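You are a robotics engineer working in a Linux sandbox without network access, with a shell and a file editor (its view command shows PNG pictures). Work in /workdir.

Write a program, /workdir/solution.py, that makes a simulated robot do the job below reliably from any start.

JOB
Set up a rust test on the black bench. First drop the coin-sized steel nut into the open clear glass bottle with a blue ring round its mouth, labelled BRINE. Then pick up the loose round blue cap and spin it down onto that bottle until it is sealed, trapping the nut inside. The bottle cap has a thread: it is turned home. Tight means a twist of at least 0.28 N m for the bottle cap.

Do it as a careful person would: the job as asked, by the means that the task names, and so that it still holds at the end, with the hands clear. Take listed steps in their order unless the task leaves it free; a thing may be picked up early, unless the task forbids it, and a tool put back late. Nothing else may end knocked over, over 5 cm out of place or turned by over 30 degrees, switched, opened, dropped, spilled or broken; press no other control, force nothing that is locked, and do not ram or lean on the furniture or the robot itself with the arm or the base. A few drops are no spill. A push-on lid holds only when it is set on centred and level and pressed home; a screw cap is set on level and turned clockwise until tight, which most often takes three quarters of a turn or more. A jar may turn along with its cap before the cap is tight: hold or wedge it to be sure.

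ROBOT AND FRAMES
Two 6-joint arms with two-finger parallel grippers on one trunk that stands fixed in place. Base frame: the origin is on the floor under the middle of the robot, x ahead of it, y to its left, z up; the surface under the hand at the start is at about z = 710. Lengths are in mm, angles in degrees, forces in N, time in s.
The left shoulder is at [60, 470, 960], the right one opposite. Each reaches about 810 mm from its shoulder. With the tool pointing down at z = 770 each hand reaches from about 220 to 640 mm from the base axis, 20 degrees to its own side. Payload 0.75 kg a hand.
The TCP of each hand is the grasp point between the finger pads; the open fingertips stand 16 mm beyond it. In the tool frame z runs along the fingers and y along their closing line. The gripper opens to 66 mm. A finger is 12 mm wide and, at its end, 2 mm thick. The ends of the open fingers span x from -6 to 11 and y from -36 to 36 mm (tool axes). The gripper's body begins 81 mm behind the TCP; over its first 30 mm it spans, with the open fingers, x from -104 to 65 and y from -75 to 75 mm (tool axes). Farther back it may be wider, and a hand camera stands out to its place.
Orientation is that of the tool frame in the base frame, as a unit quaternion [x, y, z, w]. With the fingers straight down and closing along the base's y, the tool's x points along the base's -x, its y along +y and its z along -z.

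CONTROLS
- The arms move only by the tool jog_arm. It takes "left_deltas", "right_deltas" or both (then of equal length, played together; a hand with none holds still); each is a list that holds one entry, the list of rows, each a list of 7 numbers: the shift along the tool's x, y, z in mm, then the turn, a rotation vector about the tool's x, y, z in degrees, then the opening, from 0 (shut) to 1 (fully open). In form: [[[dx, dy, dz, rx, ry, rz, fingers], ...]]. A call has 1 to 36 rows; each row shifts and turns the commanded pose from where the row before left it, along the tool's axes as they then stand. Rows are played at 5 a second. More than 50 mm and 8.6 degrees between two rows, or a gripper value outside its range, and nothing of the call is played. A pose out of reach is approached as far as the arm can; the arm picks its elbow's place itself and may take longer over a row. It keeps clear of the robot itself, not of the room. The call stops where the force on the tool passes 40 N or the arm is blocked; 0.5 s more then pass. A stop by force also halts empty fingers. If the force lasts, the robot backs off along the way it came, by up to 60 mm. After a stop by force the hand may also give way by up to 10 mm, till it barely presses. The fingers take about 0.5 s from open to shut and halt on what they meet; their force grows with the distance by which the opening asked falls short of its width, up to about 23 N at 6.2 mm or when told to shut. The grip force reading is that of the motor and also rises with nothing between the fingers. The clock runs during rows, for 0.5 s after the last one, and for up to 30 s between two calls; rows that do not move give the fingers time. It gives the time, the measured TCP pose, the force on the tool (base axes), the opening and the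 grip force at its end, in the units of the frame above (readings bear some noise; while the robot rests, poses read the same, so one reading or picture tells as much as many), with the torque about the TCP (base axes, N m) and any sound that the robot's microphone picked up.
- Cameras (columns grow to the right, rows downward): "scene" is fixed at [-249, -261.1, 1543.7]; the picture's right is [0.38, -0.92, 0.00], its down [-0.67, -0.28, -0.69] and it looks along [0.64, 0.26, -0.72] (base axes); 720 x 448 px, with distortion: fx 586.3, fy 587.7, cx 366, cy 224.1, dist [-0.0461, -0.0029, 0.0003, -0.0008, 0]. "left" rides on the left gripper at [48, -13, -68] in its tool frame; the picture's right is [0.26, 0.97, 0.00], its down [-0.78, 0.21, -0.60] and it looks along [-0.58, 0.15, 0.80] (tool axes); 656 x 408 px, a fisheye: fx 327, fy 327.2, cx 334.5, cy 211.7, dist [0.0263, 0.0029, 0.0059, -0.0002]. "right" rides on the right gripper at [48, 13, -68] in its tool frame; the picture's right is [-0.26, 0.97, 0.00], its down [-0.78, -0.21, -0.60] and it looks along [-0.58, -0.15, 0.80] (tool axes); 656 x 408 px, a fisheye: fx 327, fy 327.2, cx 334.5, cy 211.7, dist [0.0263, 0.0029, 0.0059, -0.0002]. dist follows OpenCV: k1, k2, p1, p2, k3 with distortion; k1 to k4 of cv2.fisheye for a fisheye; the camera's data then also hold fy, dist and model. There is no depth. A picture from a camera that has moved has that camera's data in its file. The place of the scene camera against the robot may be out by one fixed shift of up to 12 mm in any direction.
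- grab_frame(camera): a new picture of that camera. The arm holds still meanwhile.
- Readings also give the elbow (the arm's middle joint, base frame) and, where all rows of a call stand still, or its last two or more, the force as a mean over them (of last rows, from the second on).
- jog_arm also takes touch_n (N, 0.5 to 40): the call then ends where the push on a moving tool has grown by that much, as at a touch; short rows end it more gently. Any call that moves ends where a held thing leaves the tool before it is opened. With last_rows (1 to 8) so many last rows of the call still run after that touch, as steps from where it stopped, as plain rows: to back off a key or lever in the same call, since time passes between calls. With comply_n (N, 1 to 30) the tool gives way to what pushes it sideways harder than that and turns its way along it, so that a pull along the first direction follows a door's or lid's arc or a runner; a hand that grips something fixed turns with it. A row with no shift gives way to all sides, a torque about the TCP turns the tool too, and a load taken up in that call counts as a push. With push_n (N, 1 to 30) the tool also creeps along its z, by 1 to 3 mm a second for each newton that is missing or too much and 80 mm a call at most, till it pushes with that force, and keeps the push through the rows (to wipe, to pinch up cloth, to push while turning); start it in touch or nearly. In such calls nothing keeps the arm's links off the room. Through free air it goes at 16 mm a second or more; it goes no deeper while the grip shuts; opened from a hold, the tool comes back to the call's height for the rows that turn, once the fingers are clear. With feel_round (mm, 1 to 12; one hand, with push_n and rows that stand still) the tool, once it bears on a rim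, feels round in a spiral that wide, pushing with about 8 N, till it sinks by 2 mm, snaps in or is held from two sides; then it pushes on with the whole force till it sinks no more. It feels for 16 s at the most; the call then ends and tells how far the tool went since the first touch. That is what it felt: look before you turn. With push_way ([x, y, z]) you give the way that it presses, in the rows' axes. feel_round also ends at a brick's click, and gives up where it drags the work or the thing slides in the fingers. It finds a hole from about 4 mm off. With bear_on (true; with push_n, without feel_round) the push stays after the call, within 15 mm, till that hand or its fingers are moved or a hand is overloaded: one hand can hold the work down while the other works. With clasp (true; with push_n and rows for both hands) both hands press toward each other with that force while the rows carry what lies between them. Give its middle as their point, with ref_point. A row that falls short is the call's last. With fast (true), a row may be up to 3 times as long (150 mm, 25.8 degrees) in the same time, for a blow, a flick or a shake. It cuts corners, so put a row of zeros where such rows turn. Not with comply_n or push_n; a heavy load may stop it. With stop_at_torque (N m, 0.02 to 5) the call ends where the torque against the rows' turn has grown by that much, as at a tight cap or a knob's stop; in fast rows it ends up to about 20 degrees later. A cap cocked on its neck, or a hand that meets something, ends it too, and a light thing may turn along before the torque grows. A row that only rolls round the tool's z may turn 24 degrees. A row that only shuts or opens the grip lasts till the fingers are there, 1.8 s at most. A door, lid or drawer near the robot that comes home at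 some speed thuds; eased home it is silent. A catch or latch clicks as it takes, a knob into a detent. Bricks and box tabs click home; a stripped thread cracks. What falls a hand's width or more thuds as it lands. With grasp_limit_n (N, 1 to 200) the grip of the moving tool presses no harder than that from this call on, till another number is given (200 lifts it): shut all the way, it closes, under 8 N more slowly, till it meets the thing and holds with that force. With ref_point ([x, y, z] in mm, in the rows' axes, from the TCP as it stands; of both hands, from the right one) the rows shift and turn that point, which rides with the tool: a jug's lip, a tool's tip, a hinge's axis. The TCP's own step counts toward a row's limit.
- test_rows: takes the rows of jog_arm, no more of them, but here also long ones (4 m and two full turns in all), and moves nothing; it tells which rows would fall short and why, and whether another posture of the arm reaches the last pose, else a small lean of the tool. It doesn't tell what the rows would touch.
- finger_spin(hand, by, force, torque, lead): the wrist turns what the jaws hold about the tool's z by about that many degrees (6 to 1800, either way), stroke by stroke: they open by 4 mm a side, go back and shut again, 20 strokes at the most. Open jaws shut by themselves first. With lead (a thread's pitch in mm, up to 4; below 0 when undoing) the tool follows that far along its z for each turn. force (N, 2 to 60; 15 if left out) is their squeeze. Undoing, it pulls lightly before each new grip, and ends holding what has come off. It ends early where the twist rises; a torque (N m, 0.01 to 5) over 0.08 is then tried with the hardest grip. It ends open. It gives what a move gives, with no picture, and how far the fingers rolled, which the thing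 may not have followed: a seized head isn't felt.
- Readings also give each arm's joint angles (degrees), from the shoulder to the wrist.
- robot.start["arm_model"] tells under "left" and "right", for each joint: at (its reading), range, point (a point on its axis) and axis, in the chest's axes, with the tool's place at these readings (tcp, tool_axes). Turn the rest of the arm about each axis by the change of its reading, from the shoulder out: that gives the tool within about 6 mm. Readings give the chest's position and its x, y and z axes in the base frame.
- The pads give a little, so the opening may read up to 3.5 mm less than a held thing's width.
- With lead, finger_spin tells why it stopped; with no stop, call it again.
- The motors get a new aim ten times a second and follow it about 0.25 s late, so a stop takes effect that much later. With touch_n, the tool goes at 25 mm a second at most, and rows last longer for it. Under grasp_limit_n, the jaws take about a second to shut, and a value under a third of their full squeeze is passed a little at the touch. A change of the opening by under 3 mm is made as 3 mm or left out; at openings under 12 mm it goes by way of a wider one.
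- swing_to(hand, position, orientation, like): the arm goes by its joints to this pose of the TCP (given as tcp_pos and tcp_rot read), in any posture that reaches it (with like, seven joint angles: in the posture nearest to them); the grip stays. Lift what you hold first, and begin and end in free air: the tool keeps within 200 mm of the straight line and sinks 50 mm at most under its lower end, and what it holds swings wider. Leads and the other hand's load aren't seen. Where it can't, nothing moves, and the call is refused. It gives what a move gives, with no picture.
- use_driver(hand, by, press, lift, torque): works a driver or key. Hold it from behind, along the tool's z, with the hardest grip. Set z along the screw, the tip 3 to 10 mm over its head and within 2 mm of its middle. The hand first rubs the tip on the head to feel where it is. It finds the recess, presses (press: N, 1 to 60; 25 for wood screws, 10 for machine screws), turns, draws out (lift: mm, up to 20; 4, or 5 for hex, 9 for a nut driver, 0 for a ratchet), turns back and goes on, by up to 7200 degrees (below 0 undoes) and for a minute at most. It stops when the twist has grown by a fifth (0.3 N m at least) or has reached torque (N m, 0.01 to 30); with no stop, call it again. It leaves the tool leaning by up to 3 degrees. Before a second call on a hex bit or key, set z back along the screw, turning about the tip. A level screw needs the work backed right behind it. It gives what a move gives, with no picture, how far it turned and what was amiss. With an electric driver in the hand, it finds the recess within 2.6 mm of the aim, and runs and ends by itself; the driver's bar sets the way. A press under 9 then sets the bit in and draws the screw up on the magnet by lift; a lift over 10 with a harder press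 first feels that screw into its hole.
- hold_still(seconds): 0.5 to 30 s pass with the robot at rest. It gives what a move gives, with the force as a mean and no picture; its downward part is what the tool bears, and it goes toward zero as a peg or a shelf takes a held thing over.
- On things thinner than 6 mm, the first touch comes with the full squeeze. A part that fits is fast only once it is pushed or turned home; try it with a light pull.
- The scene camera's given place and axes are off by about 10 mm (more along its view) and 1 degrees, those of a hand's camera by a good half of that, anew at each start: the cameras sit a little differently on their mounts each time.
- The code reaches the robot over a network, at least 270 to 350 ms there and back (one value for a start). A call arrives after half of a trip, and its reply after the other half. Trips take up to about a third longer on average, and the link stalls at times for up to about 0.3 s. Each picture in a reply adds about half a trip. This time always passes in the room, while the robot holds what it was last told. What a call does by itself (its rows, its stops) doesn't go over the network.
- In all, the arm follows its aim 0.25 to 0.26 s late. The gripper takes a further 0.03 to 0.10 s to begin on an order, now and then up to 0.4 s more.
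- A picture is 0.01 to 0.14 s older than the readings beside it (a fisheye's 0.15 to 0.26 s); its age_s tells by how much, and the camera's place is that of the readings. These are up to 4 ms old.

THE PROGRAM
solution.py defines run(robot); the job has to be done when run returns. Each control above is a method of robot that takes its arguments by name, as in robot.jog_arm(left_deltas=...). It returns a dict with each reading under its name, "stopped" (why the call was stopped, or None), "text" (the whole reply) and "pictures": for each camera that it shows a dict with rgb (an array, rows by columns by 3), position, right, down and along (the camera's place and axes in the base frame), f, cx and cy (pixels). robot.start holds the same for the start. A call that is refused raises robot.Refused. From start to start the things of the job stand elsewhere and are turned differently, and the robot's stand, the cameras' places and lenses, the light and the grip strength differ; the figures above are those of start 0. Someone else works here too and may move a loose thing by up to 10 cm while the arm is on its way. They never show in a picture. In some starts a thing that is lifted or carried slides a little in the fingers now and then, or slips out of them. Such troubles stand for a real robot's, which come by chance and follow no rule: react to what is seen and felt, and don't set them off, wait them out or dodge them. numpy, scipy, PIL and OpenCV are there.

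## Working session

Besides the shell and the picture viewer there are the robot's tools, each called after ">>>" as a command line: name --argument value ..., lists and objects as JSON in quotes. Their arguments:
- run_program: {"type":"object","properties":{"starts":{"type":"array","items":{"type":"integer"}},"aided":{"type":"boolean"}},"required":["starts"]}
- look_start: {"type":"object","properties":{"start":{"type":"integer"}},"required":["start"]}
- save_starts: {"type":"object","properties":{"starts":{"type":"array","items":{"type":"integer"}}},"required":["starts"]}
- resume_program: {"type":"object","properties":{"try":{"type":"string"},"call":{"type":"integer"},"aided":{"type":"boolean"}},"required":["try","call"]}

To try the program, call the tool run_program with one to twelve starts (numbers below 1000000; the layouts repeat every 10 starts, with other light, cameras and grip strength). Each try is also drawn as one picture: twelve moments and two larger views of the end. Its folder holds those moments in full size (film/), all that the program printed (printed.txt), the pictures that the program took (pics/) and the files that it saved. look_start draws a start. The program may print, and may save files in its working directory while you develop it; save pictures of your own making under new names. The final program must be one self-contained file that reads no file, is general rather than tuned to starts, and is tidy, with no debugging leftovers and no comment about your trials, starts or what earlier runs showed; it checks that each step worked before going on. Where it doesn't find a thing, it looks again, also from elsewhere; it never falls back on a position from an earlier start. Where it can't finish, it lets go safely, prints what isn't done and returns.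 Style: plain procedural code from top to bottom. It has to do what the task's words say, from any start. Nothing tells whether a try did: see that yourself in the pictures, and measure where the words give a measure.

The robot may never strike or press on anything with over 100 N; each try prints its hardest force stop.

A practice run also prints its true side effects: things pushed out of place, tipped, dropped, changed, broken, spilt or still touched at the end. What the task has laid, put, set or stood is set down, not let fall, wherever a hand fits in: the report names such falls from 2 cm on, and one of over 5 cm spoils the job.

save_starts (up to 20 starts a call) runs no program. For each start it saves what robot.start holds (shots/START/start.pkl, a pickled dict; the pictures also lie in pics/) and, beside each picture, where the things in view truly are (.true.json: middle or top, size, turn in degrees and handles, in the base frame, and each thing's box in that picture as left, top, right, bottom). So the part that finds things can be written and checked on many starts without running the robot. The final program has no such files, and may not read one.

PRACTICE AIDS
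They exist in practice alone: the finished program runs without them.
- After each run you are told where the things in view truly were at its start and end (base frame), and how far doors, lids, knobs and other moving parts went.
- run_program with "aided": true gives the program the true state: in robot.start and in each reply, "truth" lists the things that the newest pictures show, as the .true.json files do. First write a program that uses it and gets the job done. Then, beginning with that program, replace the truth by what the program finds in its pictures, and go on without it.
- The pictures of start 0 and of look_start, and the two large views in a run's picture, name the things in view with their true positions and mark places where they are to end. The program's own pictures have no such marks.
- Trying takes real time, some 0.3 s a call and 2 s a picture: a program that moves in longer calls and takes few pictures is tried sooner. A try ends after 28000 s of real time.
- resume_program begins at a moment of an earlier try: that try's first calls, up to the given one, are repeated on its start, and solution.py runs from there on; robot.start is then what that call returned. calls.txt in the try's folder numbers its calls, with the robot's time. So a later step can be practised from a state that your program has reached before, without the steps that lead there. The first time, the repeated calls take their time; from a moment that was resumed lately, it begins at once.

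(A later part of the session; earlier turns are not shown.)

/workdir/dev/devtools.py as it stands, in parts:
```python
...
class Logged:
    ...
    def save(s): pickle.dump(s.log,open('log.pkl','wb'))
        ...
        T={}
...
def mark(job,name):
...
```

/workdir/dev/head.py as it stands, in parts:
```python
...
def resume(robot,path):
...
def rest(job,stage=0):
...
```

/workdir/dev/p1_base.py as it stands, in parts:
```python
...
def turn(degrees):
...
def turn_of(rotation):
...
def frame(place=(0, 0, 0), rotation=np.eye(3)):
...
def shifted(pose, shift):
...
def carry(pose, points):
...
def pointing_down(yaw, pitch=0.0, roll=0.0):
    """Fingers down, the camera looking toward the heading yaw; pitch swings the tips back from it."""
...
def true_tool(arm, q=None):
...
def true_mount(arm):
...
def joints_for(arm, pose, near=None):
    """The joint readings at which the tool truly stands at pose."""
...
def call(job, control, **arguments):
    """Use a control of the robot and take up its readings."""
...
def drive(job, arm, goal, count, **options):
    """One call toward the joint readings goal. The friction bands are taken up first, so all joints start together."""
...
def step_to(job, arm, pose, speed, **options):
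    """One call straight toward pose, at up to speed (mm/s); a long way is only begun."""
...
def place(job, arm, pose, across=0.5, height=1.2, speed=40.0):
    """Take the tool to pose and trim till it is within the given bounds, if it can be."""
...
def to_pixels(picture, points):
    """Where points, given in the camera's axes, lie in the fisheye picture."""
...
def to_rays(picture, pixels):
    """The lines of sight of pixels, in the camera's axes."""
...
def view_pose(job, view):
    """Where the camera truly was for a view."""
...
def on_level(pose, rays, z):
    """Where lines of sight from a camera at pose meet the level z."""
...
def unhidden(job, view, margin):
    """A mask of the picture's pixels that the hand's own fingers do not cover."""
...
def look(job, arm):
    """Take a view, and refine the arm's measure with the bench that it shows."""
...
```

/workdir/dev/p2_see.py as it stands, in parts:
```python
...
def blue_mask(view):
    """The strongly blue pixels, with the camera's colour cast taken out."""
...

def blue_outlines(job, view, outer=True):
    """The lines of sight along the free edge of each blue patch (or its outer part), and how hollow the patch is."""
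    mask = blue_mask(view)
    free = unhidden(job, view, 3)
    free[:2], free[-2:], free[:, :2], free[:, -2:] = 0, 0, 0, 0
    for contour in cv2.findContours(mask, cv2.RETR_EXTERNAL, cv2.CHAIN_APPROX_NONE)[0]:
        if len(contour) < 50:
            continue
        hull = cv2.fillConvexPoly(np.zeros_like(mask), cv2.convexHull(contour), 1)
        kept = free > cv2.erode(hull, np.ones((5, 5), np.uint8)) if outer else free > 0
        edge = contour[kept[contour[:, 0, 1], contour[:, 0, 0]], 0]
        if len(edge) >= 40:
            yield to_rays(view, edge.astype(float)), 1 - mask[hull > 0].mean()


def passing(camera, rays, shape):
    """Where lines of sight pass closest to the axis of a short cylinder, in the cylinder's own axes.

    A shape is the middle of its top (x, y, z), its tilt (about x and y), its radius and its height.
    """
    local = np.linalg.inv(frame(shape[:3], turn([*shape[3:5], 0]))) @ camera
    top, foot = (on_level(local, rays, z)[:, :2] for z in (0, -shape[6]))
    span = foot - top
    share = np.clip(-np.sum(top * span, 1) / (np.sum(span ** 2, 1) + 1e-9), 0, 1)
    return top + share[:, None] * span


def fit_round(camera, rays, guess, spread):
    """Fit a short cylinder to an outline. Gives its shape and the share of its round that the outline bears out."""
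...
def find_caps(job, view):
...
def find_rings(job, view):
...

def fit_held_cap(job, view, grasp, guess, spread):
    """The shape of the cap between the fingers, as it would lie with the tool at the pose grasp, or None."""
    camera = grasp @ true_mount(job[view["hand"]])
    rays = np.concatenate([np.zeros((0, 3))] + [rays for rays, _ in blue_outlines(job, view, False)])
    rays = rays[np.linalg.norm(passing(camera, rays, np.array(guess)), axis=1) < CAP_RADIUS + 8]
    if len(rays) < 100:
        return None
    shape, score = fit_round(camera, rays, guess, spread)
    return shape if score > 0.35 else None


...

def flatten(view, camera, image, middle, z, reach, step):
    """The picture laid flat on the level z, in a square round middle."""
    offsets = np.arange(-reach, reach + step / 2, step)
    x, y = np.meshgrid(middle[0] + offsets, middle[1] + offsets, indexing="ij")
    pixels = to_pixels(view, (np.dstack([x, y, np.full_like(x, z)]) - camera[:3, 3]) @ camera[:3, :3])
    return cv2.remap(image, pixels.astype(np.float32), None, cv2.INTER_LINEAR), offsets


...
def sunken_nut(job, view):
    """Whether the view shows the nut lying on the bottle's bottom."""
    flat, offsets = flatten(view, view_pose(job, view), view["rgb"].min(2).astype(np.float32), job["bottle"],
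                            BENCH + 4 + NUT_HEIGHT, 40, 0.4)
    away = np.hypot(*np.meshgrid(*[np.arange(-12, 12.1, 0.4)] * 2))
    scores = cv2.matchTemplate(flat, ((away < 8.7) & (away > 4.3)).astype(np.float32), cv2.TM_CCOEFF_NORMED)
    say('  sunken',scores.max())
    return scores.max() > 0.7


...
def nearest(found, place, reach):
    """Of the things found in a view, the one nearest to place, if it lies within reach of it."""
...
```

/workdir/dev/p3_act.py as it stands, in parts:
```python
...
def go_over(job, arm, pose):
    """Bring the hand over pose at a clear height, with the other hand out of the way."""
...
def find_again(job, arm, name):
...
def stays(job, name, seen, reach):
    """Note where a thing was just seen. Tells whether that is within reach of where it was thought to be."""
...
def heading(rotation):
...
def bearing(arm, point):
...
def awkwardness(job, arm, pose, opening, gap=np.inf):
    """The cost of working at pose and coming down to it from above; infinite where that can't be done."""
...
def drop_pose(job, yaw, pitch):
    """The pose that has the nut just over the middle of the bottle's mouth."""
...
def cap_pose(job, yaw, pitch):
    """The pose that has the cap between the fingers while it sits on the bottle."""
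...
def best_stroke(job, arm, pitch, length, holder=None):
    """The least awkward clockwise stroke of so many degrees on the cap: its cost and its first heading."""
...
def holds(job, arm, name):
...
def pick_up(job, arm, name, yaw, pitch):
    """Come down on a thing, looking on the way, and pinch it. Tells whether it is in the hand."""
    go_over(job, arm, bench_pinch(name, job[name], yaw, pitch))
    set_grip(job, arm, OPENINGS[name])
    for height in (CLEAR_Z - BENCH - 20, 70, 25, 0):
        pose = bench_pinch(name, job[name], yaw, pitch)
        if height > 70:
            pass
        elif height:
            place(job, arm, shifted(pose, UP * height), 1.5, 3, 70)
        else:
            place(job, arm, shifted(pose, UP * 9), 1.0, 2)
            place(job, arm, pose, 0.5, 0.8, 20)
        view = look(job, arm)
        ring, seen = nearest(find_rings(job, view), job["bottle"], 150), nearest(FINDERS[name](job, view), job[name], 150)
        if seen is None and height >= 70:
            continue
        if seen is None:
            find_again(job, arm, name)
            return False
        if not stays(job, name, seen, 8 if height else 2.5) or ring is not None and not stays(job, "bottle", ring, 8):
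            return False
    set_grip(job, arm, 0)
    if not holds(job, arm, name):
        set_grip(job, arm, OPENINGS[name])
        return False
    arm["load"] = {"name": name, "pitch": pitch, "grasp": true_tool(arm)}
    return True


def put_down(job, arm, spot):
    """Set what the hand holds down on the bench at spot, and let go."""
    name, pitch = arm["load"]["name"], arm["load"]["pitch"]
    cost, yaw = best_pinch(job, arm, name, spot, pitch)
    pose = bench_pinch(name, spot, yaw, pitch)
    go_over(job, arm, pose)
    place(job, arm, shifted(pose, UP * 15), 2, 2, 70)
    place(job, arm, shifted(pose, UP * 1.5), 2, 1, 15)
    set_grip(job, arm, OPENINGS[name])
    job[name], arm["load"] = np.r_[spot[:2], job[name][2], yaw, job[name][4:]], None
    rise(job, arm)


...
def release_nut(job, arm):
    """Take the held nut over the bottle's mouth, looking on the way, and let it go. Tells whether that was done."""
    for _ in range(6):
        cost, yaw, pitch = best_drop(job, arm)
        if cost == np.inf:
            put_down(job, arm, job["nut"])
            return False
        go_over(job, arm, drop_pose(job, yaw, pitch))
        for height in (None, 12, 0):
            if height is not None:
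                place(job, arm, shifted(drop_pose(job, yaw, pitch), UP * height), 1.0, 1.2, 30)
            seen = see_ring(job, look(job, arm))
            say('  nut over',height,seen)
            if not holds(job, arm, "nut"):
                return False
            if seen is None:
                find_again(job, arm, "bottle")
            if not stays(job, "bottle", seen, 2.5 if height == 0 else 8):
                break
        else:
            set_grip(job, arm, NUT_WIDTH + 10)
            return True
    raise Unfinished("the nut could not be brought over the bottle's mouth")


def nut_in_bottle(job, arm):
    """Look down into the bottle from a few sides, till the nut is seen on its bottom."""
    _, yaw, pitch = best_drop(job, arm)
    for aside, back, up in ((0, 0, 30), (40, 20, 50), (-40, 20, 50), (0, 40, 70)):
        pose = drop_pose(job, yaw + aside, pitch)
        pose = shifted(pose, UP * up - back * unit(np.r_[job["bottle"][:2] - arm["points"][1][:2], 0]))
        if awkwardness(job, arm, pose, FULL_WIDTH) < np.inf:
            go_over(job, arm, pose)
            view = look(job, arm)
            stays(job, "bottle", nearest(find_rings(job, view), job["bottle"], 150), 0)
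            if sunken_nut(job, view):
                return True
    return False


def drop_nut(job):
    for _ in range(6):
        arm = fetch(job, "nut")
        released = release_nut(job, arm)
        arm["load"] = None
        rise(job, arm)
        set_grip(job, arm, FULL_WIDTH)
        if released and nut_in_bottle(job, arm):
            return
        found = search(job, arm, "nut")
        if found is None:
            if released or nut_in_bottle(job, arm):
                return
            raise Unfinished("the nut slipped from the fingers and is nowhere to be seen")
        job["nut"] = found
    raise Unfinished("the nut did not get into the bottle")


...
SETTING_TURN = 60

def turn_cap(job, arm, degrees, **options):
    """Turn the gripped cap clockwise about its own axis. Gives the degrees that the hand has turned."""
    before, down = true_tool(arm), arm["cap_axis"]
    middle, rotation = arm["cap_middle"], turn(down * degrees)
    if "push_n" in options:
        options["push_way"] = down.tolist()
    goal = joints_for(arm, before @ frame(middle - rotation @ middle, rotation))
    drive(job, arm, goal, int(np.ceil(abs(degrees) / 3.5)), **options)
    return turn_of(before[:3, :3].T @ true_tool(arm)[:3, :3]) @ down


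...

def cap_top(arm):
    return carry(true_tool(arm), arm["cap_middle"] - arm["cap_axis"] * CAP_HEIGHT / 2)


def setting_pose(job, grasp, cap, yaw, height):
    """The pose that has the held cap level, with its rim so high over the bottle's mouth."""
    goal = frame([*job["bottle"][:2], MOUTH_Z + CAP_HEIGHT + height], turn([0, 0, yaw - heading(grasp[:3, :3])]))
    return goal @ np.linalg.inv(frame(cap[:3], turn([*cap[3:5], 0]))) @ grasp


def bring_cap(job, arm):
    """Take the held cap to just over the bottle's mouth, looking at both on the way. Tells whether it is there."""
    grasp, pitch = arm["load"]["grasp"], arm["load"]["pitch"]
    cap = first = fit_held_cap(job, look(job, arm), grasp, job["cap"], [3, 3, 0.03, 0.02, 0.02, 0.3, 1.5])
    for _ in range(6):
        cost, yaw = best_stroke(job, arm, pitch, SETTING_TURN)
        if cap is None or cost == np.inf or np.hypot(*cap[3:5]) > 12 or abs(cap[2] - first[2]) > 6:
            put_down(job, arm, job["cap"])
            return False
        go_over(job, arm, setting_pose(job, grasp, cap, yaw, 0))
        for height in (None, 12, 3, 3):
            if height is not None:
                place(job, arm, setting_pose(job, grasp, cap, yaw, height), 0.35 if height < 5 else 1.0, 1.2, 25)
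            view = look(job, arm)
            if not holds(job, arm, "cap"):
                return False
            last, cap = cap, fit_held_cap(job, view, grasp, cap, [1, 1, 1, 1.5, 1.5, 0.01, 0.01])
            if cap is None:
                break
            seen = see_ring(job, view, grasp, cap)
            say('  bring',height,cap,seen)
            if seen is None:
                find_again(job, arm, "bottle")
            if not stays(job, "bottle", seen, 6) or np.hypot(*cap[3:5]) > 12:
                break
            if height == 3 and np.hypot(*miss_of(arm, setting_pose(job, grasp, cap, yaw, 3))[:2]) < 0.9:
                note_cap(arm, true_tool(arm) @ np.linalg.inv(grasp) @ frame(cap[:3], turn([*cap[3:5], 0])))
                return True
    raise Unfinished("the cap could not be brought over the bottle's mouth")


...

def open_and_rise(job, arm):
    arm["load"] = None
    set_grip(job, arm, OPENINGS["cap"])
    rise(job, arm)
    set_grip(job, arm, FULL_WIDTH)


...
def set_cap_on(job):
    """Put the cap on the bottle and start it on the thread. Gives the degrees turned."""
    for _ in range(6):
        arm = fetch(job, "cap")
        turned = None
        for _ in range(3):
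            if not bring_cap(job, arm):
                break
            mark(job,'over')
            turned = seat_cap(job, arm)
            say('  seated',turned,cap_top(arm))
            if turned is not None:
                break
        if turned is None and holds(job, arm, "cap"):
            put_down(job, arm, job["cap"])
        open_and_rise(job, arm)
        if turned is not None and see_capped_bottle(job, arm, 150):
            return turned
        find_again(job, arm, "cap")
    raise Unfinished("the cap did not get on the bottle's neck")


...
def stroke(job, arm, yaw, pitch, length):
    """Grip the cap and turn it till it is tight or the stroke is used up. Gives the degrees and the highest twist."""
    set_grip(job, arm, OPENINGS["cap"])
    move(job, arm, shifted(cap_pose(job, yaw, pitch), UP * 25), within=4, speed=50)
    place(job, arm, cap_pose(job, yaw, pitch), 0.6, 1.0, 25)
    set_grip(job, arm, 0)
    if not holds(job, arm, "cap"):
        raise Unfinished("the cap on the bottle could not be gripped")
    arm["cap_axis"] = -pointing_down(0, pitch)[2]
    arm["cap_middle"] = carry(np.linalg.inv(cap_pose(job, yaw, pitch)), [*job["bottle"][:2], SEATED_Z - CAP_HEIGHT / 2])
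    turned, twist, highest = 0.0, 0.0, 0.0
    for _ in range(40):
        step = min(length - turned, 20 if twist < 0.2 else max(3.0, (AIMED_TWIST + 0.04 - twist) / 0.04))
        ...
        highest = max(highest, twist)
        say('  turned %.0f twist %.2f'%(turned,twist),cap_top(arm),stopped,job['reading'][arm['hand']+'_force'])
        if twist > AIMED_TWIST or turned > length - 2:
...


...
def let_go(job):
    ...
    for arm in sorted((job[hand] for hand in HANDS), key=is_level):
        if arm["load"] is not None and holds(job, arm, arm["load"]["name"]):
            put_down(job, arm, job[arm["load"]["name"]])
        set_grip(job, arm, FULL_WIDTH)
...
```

View /workdir/pics/m0.png

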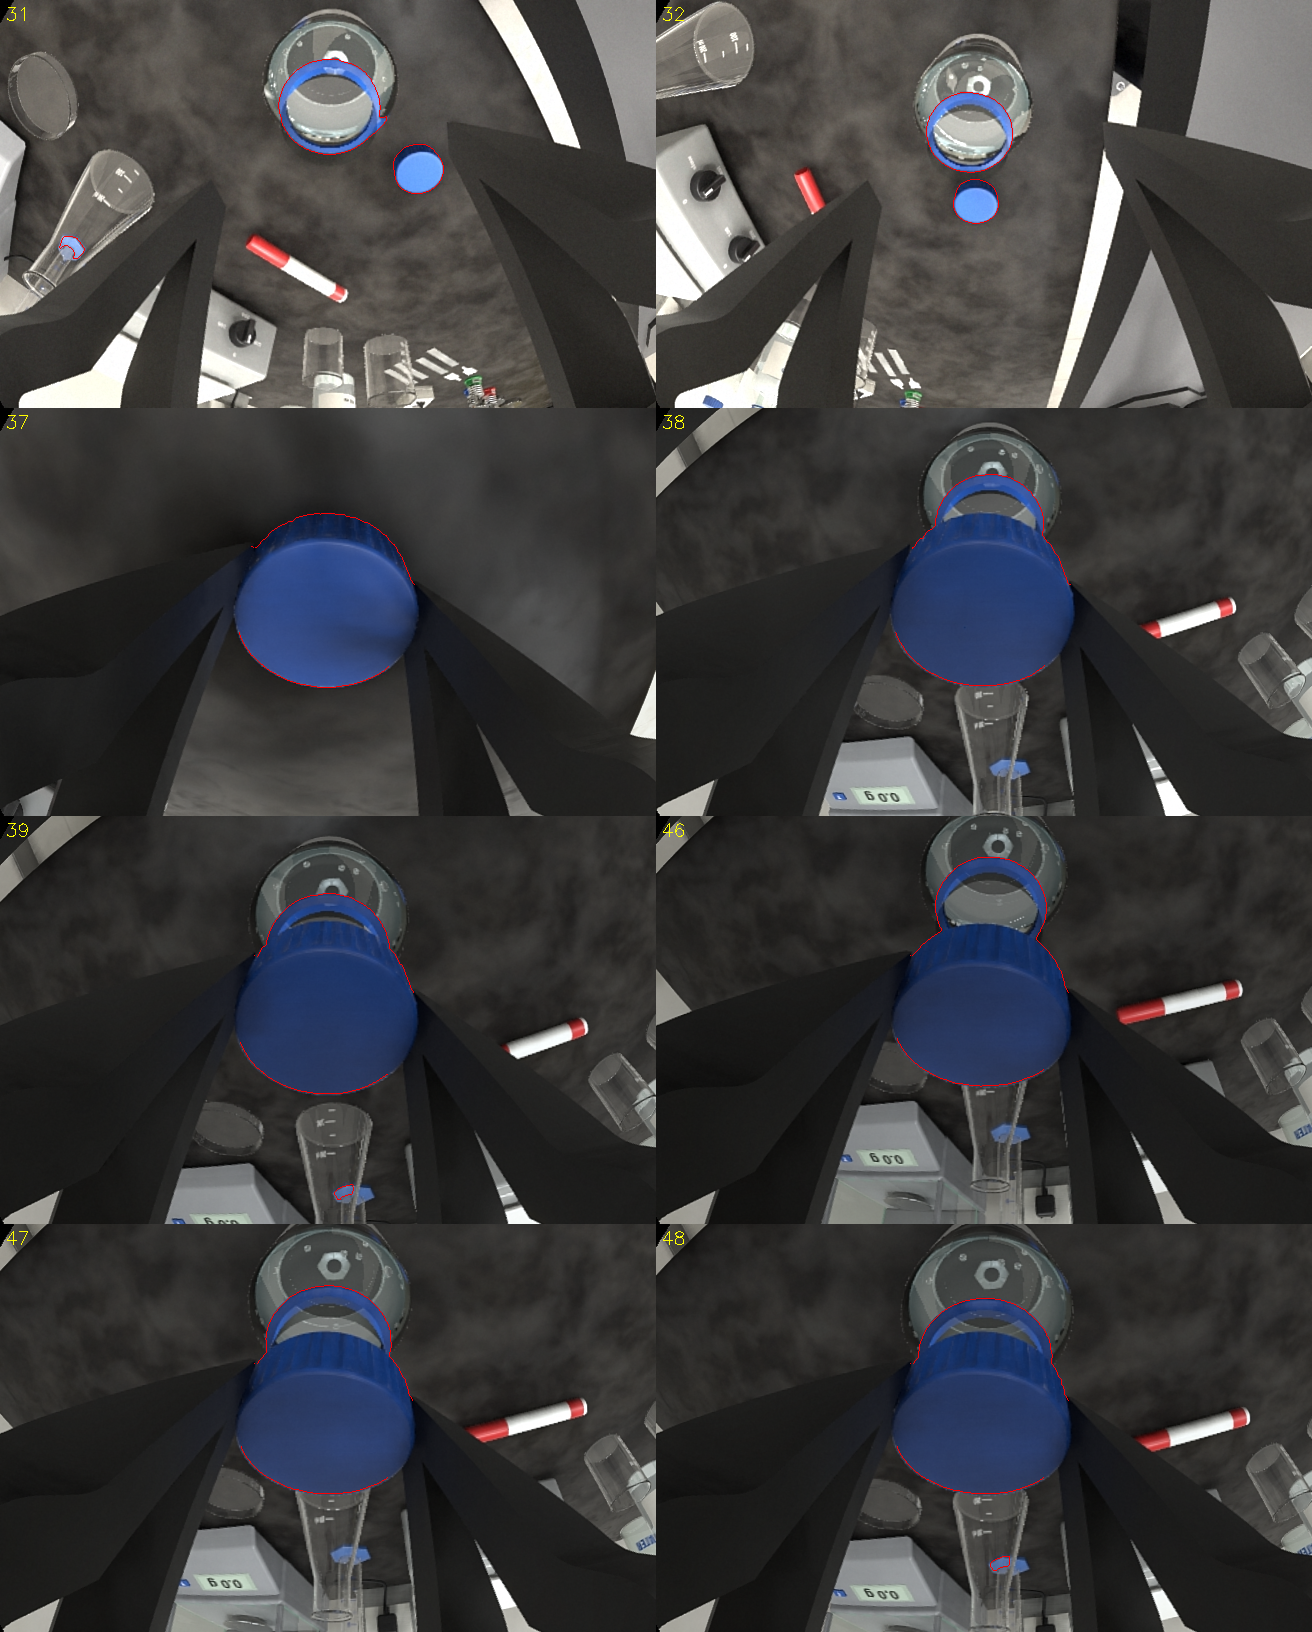

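```bash
cd /workdir; python3 - <<'E'
s=open('dev/p2_see.py').read()
old=s[s.index('def blue_outlines'):s.index('def passing')]
new='''def blue_contours(job, view, mode):
    """The contours of the larger blue patches, and a mask of where they are true edges and not cut off."""
    free = unhidden(job, view, 3)
    free[:2], free[-2:], free[:, :2], free[:, -2:] = 0, 0, 0, 0
    contours = cv2.findContours(blue_mask(view), mode, cv2.CHAIN_APPROX_NONE)[0]
    return [contour[:, 0] for contour in contours if len(contour) >= 50], free


def blue_outlines(job, view):
    """The lines of sight along the outer edge of each blue patch, and how much of the patch is hollow."""
    contours, free = blue_contours(job, view, cv2.RETR_EXTERNAL)
    for contour in contours:
        hull = cv2.fillConvexPoly(np.zeros_like(free), cv2.convexHull(contour), 1)
        edge = contour[(free > cv2.erode(hull, np.ones((5, 5), np.uint8)))[contour[:, 1], contour[:, 0]]]
        if len(edge) >= 40:
            yield to_rays(view, edge), 1 - blue_mask(view)[hull > 0].mean()


def blue_edges(job, view):
    """The lines of sight along all edges of all blue patches."""
    contours, free = blue_contours(job, view, cv2.RETR_LIST)
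    edge = np.concatenate([np.zeros((0, 2), int), *contours])
    return to_rays(view, edge[free[edge[:, 1], edge[:, 0]] > 0])


'''
s=s.replace(old,new)
old=s[s.index('def fit_held_cap'):s.index('def flatten')]
new='''def from_ring(job, view, rays):
    """How far from the ring's middle lines of sight pass its level."""
    return np.linalg.norm(on_level(view_pose(job, view), rays, RING_Z)[:, :2] - job["bottle"][:2], axis=1)


def held_cap(arm):
    """The camera's pose in the axes of the held cap, and the cap's shape in them."""
    return np.linalg.inv(arm["load"]["seat"]) @ true_mount(arm), np.r_[np.zeros(5), arm["load"]["size"]]


def fit_held_cap(job, view, spread):
    """The shape of the cap between the fingers, in the axes in which it was last seen there, or None."""
    camera, guess = held_cap(job[view["hand"]])
    rays = blue_edges(job, view)
    rays = rays[np.linalg.norm(passing(camera, rays, guess), axis=1) < CAP_RADIUS + 8]
    if view_pose(job, view)[2, 3] > MOUTH_Z:
        rays = rays[np.abs(from_ring(job, view, rays) - RING_RADIUS + 3) > 5.5]
    if len(rays) < 100:
        return None
    shape, score = fit_round(camera, rays, guess, spread)
    say('   held',shape,score,len(rays))
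    return shape if score > 0.25 else None


def see_ring(job, view):
    """The ring near its last place, where the fingers and what they hold may hide much of it, or None."""
    arm, whole = job[view["hand"]], nearest(find_rings(job, view), job["bottle"], 150)
    if whole is not None:
        return whole
    rays = np.concatenate([np.zeros((0, 3))] + [rays for rays, _ in blue_outlines(job, view)])
    rays = rays[from_ring(job, view, rays) < RING_RADIUS + 8]
    if arm["load"] and arm["load"]["name"] == "cap":
        camera, cap = held_cap(arm)
        rays = rays[np.linalg.norm(passing(camera, rays, cap), axis=1) > cap[5] + 1]
    if len(rays) < 50:
        return None
    shape, score = fit_round(view_pose(job, view), rays, job["bottle"], [10, 10, 0.03, 0.02, 0.02, 0.03, 0.03])
    return shape if score > 0.2 else None


'''
s=s.replace(old,new)
open('dev/p2_see.py','w').write(s)
E
cat > dev/t12.py <<'E'
exec(open('/workdir/dev/head.py').read())
say=print
job=pickle.load(open('runs/017_start4/job_end.pkl','rb'))
arm=job['left']; prev=None
for i,v in enumerate(job['views']):
    if i<33: continue
    if v['width']<45:
        T=true_tool(arm,v['q'])
        if T[2,3]<740:
            seen=nearest(find_caps(job,job['views'][i-1]),T[:3,3],20)
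            arm['load']={'name':'cap','seat':np.linalg.inv(T)@frame([*seen[:2],726],turn([0,0,heading(T[:3,:3])])),'size':seen[5:]}
            print(i,'bench'); sh=fit_held_cap(job,v,[3,3,.03,.02,.02,.3,1.5])
            arm['load']['seat']=arm['load']['seat']@frame(sh[:3]); arm['load']['size']=sh[5:]
            print('   seat',arm['load']['seat'][:3,3])
        else:
            print(i,'z %.0f'%T[2,3],see_ring(job,v)); sh=fit_held_cap(job,v,[3,.3,3,.3,4,.01,.01])
E
python3 dev/t12.py
```

```text
37 bench
   held [-0.53 -2.1   0.   -0.   -0.   20.72 13.85] 0.7916666666666666 349
   seat [-0.21  0.36  1.53]
38 z 897 [297.74   2.68 834.75   0.     0.    20.58   1.49]
   held [ 0.15  0.13 -0.6  -0.16 -0.14 20.72 13.85] 0.7083333333333334 288
39 z 879 [297.75   2.61 834.75   0.     0.    20.58   1.49]
   held [-0.04  0.06 -0.93 -0.26 -1.72 20.72 13.85] 0.625 227
45 bench
   held [ 0.05  0.75  0.   -0.   -0.   20.78 14.37] 0.7916666666666666 337
   seat [-1.53  0.29  1.35]
46 z 899 [297.74   2.67 834.75   0.     0.    20.58   1.49]
   held [ 1.31  0.28 -2.08 -0.36  0.75 20.78 14.37] 0.75 284
47 z 880 [297.63   2.59 834.75   0.     0.    20.58   1.49]
   held [ 1.45  0.3  -2.13 -0.32  0.98 20.78 14.37] 0.7083333333333334 274
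48 z 871 [297.72   2.62 834.75   0.     0.    20.58   1.49]
   held [ 1.36  0.3  -2.13 -0.31  0.8  20.78 14.37] 0.5833333333333334 238
49 z 945 None
   held [ 1.3   0.37 -2.23 -0.21  0.21 20.78 14.37] 0.7916666666666666 335
50 z 944 [297.53   2.62 834.75   0.     0.    20.61   1.49]
   held [ 1.16  0.26 -2.16 -0.35  0.4  20.78 14.37] 0.7916666666666666 333
51 z 896 [297.67   2.71 834.75   0.     0.    20.58   1.49]
   held [ 1.31  0.26 -1.84 -0.12  1.46 20.78 14.37] 0.7916666666666666 287
57 bench
   held [-0.45  0.49  0.   -0.   -0.   20.71 14.18] 0.7916666666666666 340
   seat [-1.42  0.36  1.73]
58 z 899 [297.64   2.68 834.75   0.     0.    20.58   1.49]
   held [ 0.55  0.16 -1.52 -0.37 -0.24 20.71 14.18] 0.75 291
59 z 880 [297.65   2.55 834.75   0.     0.    20.58   1.49]
   held [ 0.61  0.15 -1.38 -0.31  0.37 20.71 14.18] 0.7083333333333334 272
60 z 871 [297.59   2.57 834.75   0.     0.    20.58   1.49]
   held [ 0.43  0.19 -1.45 -0.38 -0.3  20.71 14.18] 0.5833333333333334 233
61 z 947 None
   held [ 0.49  0.2  -1.63 -0.17 -0.82 20.71 14.18] 0.7916666666666666 338
62 z 945 [297.61   2.56 834.75   0.     0.    20.6    1.48]
   held [ 0.38  0.2  -1.56 -0.45 -0.61 20.71 14.18] 0.7916666666666666 339
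63 z 897 [297.82   2.71 834.75   0.     0.    20.58   1.49]
   held [ 0.51  0.13 -1.24 -0.26  0.35 20.71 14.18] 0.7916666666666666 291
69 bench
   held [-0.46 -0.55  0.   -0.   -0.   20.81 14.12] 0.7916666666666666 340
   seat [-1.13  0.36  2.25]
70 z 897 [297.61   2.73 834.75   0.     0.    20.58   1.49]
   held [ 0.64  0.14 -1.23 -0.37 -0.12 20.81 14.12] 0.7083333333333334 292
71 z 882 [297.58   2.67 834.75   0.     0.    20.58   1.49]
   held [ 0.69  0.15 -1.1  -0.35  0.21 20.81 14.12] 0.7083333333333334 279
72 z 871 [297.46   2.58 834.75   0.     0.    20.58   1.49]
   held [ 0.46  0.16 -1.11 -0.34 -0.28 20.81 14.12] 0.5416666666666666 205
73 z 947 None
   held [ 0.62  0.18 -1.4  -0.14 -0.89 20.81 14.12] 0.7916666666666666 340
74 z 945 [297.5    2.48 834.75   0.     0.    20.58   1.49]
   held [ 0.47  0.16 -1.29 -0.42 -0.71 20.81 14.12] 0.7916666666666666 330
75 z 897 [297.76   2.73 834.75   0.     0.    20.58   1.49]
   held [ 0.6   0.13 -0.97 -0.25  0.24 20.81 14.12] 0.75 289
81 bench
   held [-0.16 -0.66  0.   -0.   -0.   20.8  14.18] 0.7916666666666666 339
   seat [-1.43  0.37  1.3 ]
82 z 897 [297.65   2.67 834.75   0.     0.    20.58   1.49]
   held [ 0.63  0.19 -0.87 -0.29 -0.36 20.8  14.18] 0.7916666666666666 287
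83 z 879 [297.57   2.7  834.75   0.     0.    20.58   1.49]
   held [ 0.67  0.22 -0.78 -0.31  0.04 20.8  14.18] 0.7083333333333334 266
84 z 870 [297.77   2.62 834.75   0.     0.    20.58   1.49]
   held [ 0.47  0.22 -0.71 -0.28 -0.26 20.8  14.18] 0.5833333333333334 224
85 z 948 None
   held [ 0.77  0.23 -2.3  -0.26 -0.24 20.8  14.18] 0.7916666666666666 339
86 z 944 [297.41   2.54 834.75  -0.     0.    20.56   1.49]
   held [ 0.63  0.21 -2.2  -0.47 -0.05 20.8  14.18] 0.7916666666666666 329
87 z 897 [297.68   2.6  834.75   0.     0.    20.58   1.49]
   held [ 0.79  0.16 -1.96 -0.24  0.71 20.8  14.18] 0.7916666666666666 290
93 bench
   held [ 1.17 -0.31  0.   -0.   -0.   20.75 14.33] 0.7916666666666666 345
   seat [-0.57  0.35  1.69]
94 z 898 [297.66   2.61 834.75   0.     0.    20.58   1.49]
   held [ 0.61  0.2  -0.92 -0.25 -0.67 20.75 14.33] 0.75 295
95 z 881 [297.56   2.59 834.75   0.     0.    20.58   1.49]
   held [ 0.67  0.19 -0.76 -0.28  0.2  20.75 14.33] 0.7083333333333334 278
96 z 870 [297.5    2.6  834.75   0.     0.    20.58   1.49]
   held [ 0.48  0.23 -0.78 -0.32 -0.41 20.75 14.33] 0.5416666666666666 209
97 z 947 None
   held [ 0.59  0.26 -1.1  -0.2  -1.09 20.75 14.33] 0.7916666666666666 343
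98 z 945 [297.69   2.48 834.75   0.     0.    20.58   1.49]
   held [ 0.45  0.22 -0.9  -0.46 -0.65 20.75 14.33] 0.7916666666666666 340
99 z 898 [297.82   2.76 834.75   0.     0.    20.58   1.49]
   held [ 0.55  0.19 -0.69 -0.19 -0.18 20.75 14.33] 0.75 292
```

```bash
cd /workdir; python3 - <<'E'
s=open('dev/p2_see.py').read()
old=s[s.index('def held_cap'):s.index('def flatten')]
new='''def from_held_cap(job, arm, rays):
    """How far from the axis of the held cap lines of sight pass it."""
    camera = np.linalg.inv(arm["seat"]) @ true_mount(arm)
    return np.linalg.norm(passing(camera, rays, np.r_[np.zeros(5), job["cap"][5:]]), axis=1)


def follow_cap(job, view, spread):
    """Note how the cap sits between the fingers now, as the pose of its top in the tool's axes. Tells if it is seen."""
    arm, rays = job[view["hand"]], blue_edges(job, view)
    rays = rays[from_held_cap(job, arm, rays) < CAP_RADIUS + 8]
    if view_pose(job, view)[2, 3] > MOUTH_Z:
        rays = rays[np.abs(from_ring(job, view, rays) - RING_RADIUS + 3) > 5.5]
    if len(rays) < 100:
        return False
    camera = np.linalg.inv(arm["seat"]) @ true_mount(arm)
    shape, score = fit_round(camera, rays, np.r_[np.zeros(5), job["cap"][5:]], spread)
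    say('   held',shape,score,len(rays))
    if score > 0.3:
        arm["seat"], job["cap"][5:] = arm["seat"] @ frame(shape[:3], turn([*shape[3:5], 0])), shape[5:]
    return score > 0.3


def see_ring(job, view):
    """The ring near its last place, where the fingers and what they hold may hide much of it, or None."""
    arm, whole = job[view["hand"]], nearest(find_rings(job, view), job["bottle"], 150)
    if whole is not None:
        return whole
    rays = np.concatenate([np.zeros((0, 3))] + [rays for rays, _ in blue_outlines(job, view)])
    rays = rays[from_ring(job, view, rays) < RING_RADIUS + 8]
    if arm["load"] == "cap":
        rays = rays[from_held_cap(job, arm, rays) > CAP_RADIUS + 1]
    if len(rays) < 50:
        return None
    shape, score = fit_round(view_pose(job, view), rays, job["bottle"], [10, 10, 0.03, 0.02, 0.02, 0.03, 0.03])
    return shape if score > 0.2 else None


'''
s=s.replace(old,new)
s=s.replace("return scores.max() > 0.7","return scores.max() > 0.65")
open('dev/p2_see.py','w').write(s)

s=open('dev/p3_act.py').read()
s=s.replace('''    arm["load"] = {"name": name, "pitch": pitch, "grasp": true_tool(arm)}
''','''    arm["load"], arm["pitch"] = name, pitch
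''')
s=s.replace('''name, pitch = arm["load"]["name"], arm["load"]["pitch"]''','''name, pitch = arm["load"], arm["pitch"]''')
s=s.replace('''    place(job, arm, shifted(pose, UP * 15), 2, 2, 70)
    place(job, arm, shifted(pose, UP * 1.5), 2, 1, 15)
''','''    place(job, arm, shifted(pose, UP * 12), 2, 2, 70)
    step_to(job, arm, shifted(pose, UP), 15)
''')
s=s.replace('''        if arm["load"] is not None and holds(job, arm, arm["load"]["name"]):
            put_down(job, arm, job[arm["load"]["name"]])''','''        if arm["load"] and holds(job, arm, arm["load"]):
            put_down(job, arm, job[arm["load"]])''')
s=s.replace('''        for height in (None, 12, 0):
            if height is not None:
                place(job, arm, shifted(drop_pose(job, yaw, pitch), UP * height), 1.0, 1.2, 30)
''','''        for lowered in (False, True):
            if lowered:
                place(job, arm, drop_pose(job, yaw, pitch), 1.0, 1.5, 30)
''').replace("say('  nut over',height,seen)","say('  nut over',lowered,seen)").replace("2.5 if height == 0 else 8","2.5 if lowered else 8")
old=s[s.index('def nut_in_bottle'):s.index('def drop_nut')]
new='''def peering_pose(job, arm, yaw, roll, beyond):
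    """A pose that has the camera over the bottle's mouth, or so far beyond it, with the bottle's bottom in view."""
    rotation = pointing_down(yaw, 15, roll)
    eye = np.r_[job["bottle"][:2], CLEAR_Z + 75] + turn([0, 0, yaw])[:, 0] * -beyond
    return frame(eye - rotation @ arm["mount"][:3, 3], rotation)


def nut_in_bottle(job, arm):
    """Look down into the bottle from a few places, till the nut is seen on its bottom."""
    ahead = bearing(arm, job["bottle"])
    for beyond in (0, 70, 35):
        poses = [peering_pose(job, arm, ahead + aside, roll, beyond) for aside in (0, 90, -90) for roll in (0, 25, -25)]
        pose = min(poses, key=lambda pose: awkwardness(job, arm, pose, FULL_WIDTH))
        if awkwardness(job, arm, pose, FULL_WIDTH) < np.inf:
            go_over(job, arm, pose)
            view = look(job, arm)
            stays(job, "bottle", see_ring(job, view), 0)
            if sunken_nut(job, view):
                return True
    return False


'''
s=s.replace(old,new)
old=s[s.index('def turn_cap'):s.index('def open_and_rise')]
new='''def cap_top(arm):
    return true_tool(arm) @ arm["seat"]


def turn_cap(job, arm, degrees, **options):
    """Turn the gripped cap clockwise about its own axis. Gives the degrees that the hand has turned."""
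    before = cap_top(arm)
    goal = joints_for(arm, before @ frame(rotation=turn([0, 0, -degrees])) @ np.linalg.inv(arm["seat"]))
    drive(job, arm, goal, int(np.ceil(abs(degrees) / 3.5)), **options)
    return -turn_of(before[:3, :3].T @ cap_top(arm)[:3, :3])[2]


def setting_pose(job, arm, yaw, height):
    """The pose that has the held cap level, with its rim so high over the bottle's mouth."""
    return frame([*job["bottle"][:2], MOUTH_Z + CAP_HEIGHT + height], turn([0, 0, yaw])) @ np.linalg.inv(arm["seat"])


def bring_cap(job, arm, first_seat):
    """Take the held cap to just over the bottle's mouth, looking at both on the way. Tells whether it is there."""
    for _ in range(6):
        cost, yaw = best_stroke(job, arm, arm["pitch"], SETTING_TURN)
        if cost == np.inf:
            return False
        go_over(job, arm, setting_pose(job, arm, yaw, 0))
        for lowered in (False, True, True, True):
            if lowered:
                place(job, arm, setting_pose(job, arm, yaw, 4), 0.35, 1.5, 25)
            view = look(job, arm)
            if not holds(job, arm, "cap") or not follow_cap(job, view, [3, 0.3, 3, 0.3, 2, 0.01, 0.01]):
                return False
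            slide = np.linalg.inv(first_seat) @ arm["seat"]
            if np.linalg.norm(slide[:3, 3]) > 7 or np.linalg.norm(turn_of(slide[:3, :3])) > 12:
                return False
            seen = see_ring(job, view)
            say('  bring',lowered,slide[:3,3],turn_of(slide[:3,:3]),seen,cap_top(arm)[:3,3])
            if seen is None:
                find_again(job, arm, "bottle")
            if not stays(job, "bottle", seen, 6):
                break
            top = cap_top(arm)
            if lowered and np.linalg.norm(top[:2, 3] - seen[:2]) < 0.9 and np.linalg.norm(top[:2, 2]) < 0.045:
                return True
    return False


def seat_cap(job, arm):
    """Press the cap lightly on the neck and start it on the thread. Gives the degrees turned, or None."""
    press = {"push_n": 4, "push_way": (-arm["seat"][:3, 2]).tolist()}
    still = {arm["hand"] + "_deltas": [[[0, 0, 0, 0, 0, 0, 0]] * 10]}
    call(job, "jog_arm", **press, **still)
    say('  pushed',cap_top(arm)[:3,3])
    for twist in (20, -20, 20, -20):
        if cap_top(arm)[2, 3] > SEATED_Z + 4:
            turn_cap(job, arm, twist, **press)
            say('  wiggled',cap_top(arm)[:3,3])
    if cap_top(arm)[2, 3] > SEATED_Z + 4:
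        r=call(job, "jog_arm", feel_round=3, **press, **still)
        say('  felt',cap_top(arm)[:3,3],r['text'][-300:])
    if cap_top(arm)[2, 3] > SEATED_Z + 4:
        return None
    return sum(turn_cap(job, arm, 20, **press) for _ in range(2))


'''
s=s.replace(old,new)
s=s.replace('''        turned = None
        for _ in range(3):
            if not bring_cap(job, arm):
                break
            mark(job,'over')
            turned = seat_cap(job, arm)
            say('  seated',turned,cap_top(arm))''','''        view = look(job, arm)
        tool = true_tool(arm)
        arm["seat"] = np.linalg.inv(tool) @ frame(job["cap"][:3], turn([0, 0, heading(tool[:3, :3])]))
        follow_cap(job, view, [3, 3, 0.03, 0.02, 0.02, 0.3, 1.5])
        first_seat, turned = arm["seat"], None
        for _ in range(3):
            if not bring_cap(job, arm, first_seat):
                break
            mark(job,'over')
            turned = seat_cap(job, arm)
            say('  seated',turned,cap_top(arm)[:3,3])''')
s=s.replace('''    arm["cap_axis"] = -pointing_down(0, pitch)[2]
    arm["cap_middle"] = carry(np.linalg.inv(cap_pose(job, yaw, pitch)), [*job["bottle"][:2], SEATED_Z - CAP_HEIGHT / 2])
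''','''    arm["seat"] = np.linalg.inv(cap_pose(job, yaw, pitch)) @ frame([*job["bottle"][:2], SEATED_Z])
''').replace("cap_top(arm),stopped","cap_top(arm)[:3,3],stopped")
open('dev/p3_act.py','w').write(s)
E
cat > dev/t13.py <<'E'
exec(open('/workdir/dev/head.py').read())
job=pickle.load(open('runs/017_start4/job_end.pkl','rb'))
arm=job['right']
for beyond in (0,70):
  p=peering_pose(job,arm,0,0,beyond); print(p[:3,3], (p@true_mount(arm))[:3,3], job['bottle'][:2]); v=job['views'][31]
  c=p@true_mount(arm); print(to_pixels(v,(np.array([[*job['bottle'][:2],720],[*job['bottle'][:2],834]])-c[:3,3])@c[:3,:3]))
E
python3 dev/t13.py
```

```text
[325.34 -10.71 893.51] [298.08   2.65 963.81] [297.65   2.49]
[[355.94  79.43]
 [355.62  78.98]]
[255.34 -10.71 893.51] [228.08   2.65 963.81] [297.65   2.49]
[[377.24 169.36]
 [391.67 238.24]]
```

```bash
cd /workdir; python3 - <<'E'
s=open('dev/p3_act.py').read()
old=s[s.index('def peering_pose'):s.index('def drop_nut')]
new='''def peering_pose(job, arm, yaw, pitch, roll, back):
    """A pose that has the camera over the bottle's mouth, or so far back from it."""
    rotation = pointing_down(yaw, pitch, roll)
    eye = np.r_[job["bottle"][:2], CLEAR_Z + 75] - back * turn([0, 0, yaw])[:, 0]
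    return frame(eye - rotation @ arm["mount"][:3, 3], rotation)


def nut_in_bottle(job, arm):
    """Look down into the bottle from a few places, till the nut is seen on its bottom."""
    ahead = bearing(arm, job["bottle"])
    for pitch, back in ((0, 80), (15, 0), (-10, 115)):
        poses = [peering_pose(job, arm, ahead + aside, pitch, roll, back) for aside in (0, 90, -90) for roll in (0, 25, -25)]
        pose = min(poses, key=lambda pose: awkwardness(job, arm, pose, FULL_WIDTH))
        if awkwardness(job, arm, pose, FULL_WIDTH) < np.inf:
            go_over(job, arm, pose)
            view = look(job, arm)
            stays(job, "bottle", see_ring(job, view), 0)
            if sunken_nut(job, view):
                return True
    return False


'''
s=s.replace(old,new)
open('dev/p3_act.py','w').write(s)
E
cat runs/017_start4/calls.txt | sed -n '150,156p'; cat > solution.py <<'E'
exec(open('/workdir/dev/head.py').read())
def run(robot):
    robot=Logged(robot)
    try:
        rest(resume(robot,'017_start4/job_nut.pkl'),1)
    finally: robot.save()
E
python3 dev/lg.py runs/017_start4 66 70 | cut -c1-150
```

```text
150 295.8 s hold_still
151 297.2 s hold_still
152 297.6 s grab_frame
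153 305.5 s jog_arm
154 310.7 s jog_arm
155 312.6 s jog_arm
156 314.1 s hold_still
66 hold l 0  295.8 [297.1, 302.4, 1017.5] F [0.4, -0.1, -0.7] w 65.9 q [35, -13, 113, 1, 79, 35] 
67 hold l 0  297.2 [297.1, 302.4, 1017.5] F [-0.3, 0.1, 0.3] w 65.9 q [35, -13, 113, 1, 79, 35] 
68 pic right [('nut', [289.0, 0.0, 718.0], 0), ('lab bottle', [291.0, -2.0, 780.0], 0), ('bottle cap', [300.0, 120.0, 718.0], 0)]
69 jog_ r 29  305.5 [288.4, -312.6, 1017.6] F [13.1, 8.4, 3.4] w 65.9 q [31, -12, 112, 5, 84, 30] 
```

>>> resume_program --try "017_start4" --call 152 --aided true

```text
start 4: the program ran to its end; ended at 439 s after 57 calls; force stops 0; side effects: none; picture: runs/018_start4/film.png
truly, at the start (base frame, mm): nut middle [427.0, -74.0, 714.0], turned -165.0 degrees; lab bottle middle [291.0, -2.0, 780.0], turned 120.0 degrees; bottle cap middle [300.0, 120.0, 718.0], turned -90.0 degrees; marker pen middle [471.0, 147.0, 719.0], turned -176.0 degrees; marker cap middle [476.0, 96.0, 718.0], turned -176.0 degrees; stirrer plate heat dial middle [573.0, 145.0, 760.0], turned to 270.0 degrees (shut 270.0, open 0.0); stirrer plate stir dial middle [573.0, 55.0, 760.0], turned to 0.0 degrees (shut 0.0, open 180.0); conical flask middle [530.0, -70.0, 782.0], turned -90.0 degrees; small lab beaker middle [561.0, 271.0, 748.0], turned -120.0 degrees; medium lab beaker middle [510.0, 360.0, 757.0], turned -80.0 degrees
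truly, at the end (base frame, mm): lab bottle middle [292.0, -2.0, 780.0], turned 113.0 degrees; bottle cap middle [292.0, -2.0, 848.0], turned 162.0 degrees; medium lab beaker middle [510.0, 360.0, 757.0], turned -80.0 degrees; pad of report forms middle [490.0, -340.0, 714.0], turned -85.0 degrees; marker pen middle [471.0, 147.0, 719.0], turned -176.0 degrees; small lab beaker middle [561.0, 271.0, 748.0], turned -120.0 degrees; first strip end middle [470.0, 454.0, 711.0], turned to 0.0 degrees (shut 0.0, open 90.0); petri dish middle [500.0, -190.0, 717.0], turned -90.0 degrees; blue bottle cap middle [660.0, 400.0, 878.0], turned -90.0 degrees; marker cap middle [476.0, 96.0, 718.0], turned -176.0 degrees; second strip end middle [501.0, 469.0, 711.0], turned to 0.0 degrees (shut 0.0, open 90.0); aluminium strip middle [470.0, 504.0, 711.0], turned -90.0 degrees; stirrer plate heat dial middle [573.0, 145.0, 760.0], turned to 270.0 degrees (shut 270.0, open 0.0); third strip end middle [538.0, 457.0, 711.0], turned to 0.0 degrees (shut 0.0, open 90.0); aluminium strip middle [501.0, 519.0, 711.0], turned -90.0 degrees; conical flask middle [530.0, -70.0, 782.0], turned -90.0 degrees
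truly, parts that move: stirrer plate heat dial turns from 270 (shut) to 0 (open) degrees: 270 at the start, 270 to 270 on the way, 270 at the end; stirrer plate stir dial turns from 0 (shut) to 180 (open) degrees: 0 at the start, 0 to 0 on the way, 0 at the end; first strip end turns from 0 (shut) to 90 (open) degrees: 0 at the start, 0 to 0 on the way, 0 at the end; second strip end turns from 0 (shut) to 90 (open) degrees: 0 at the start, 0 to 0 on the way, 0 at the end; third strip end turns from 0 (shut) to 90 (open) degrees: 0 at the start, 0 to 0 on the way, 0 at the end; lab balance tare button slides from 0 (shut) to 2 (open) mm: -0 at the start, -0 to -0 on the way, -0 at the end
FAIL Blocked('the left arm was held up on its way')
```

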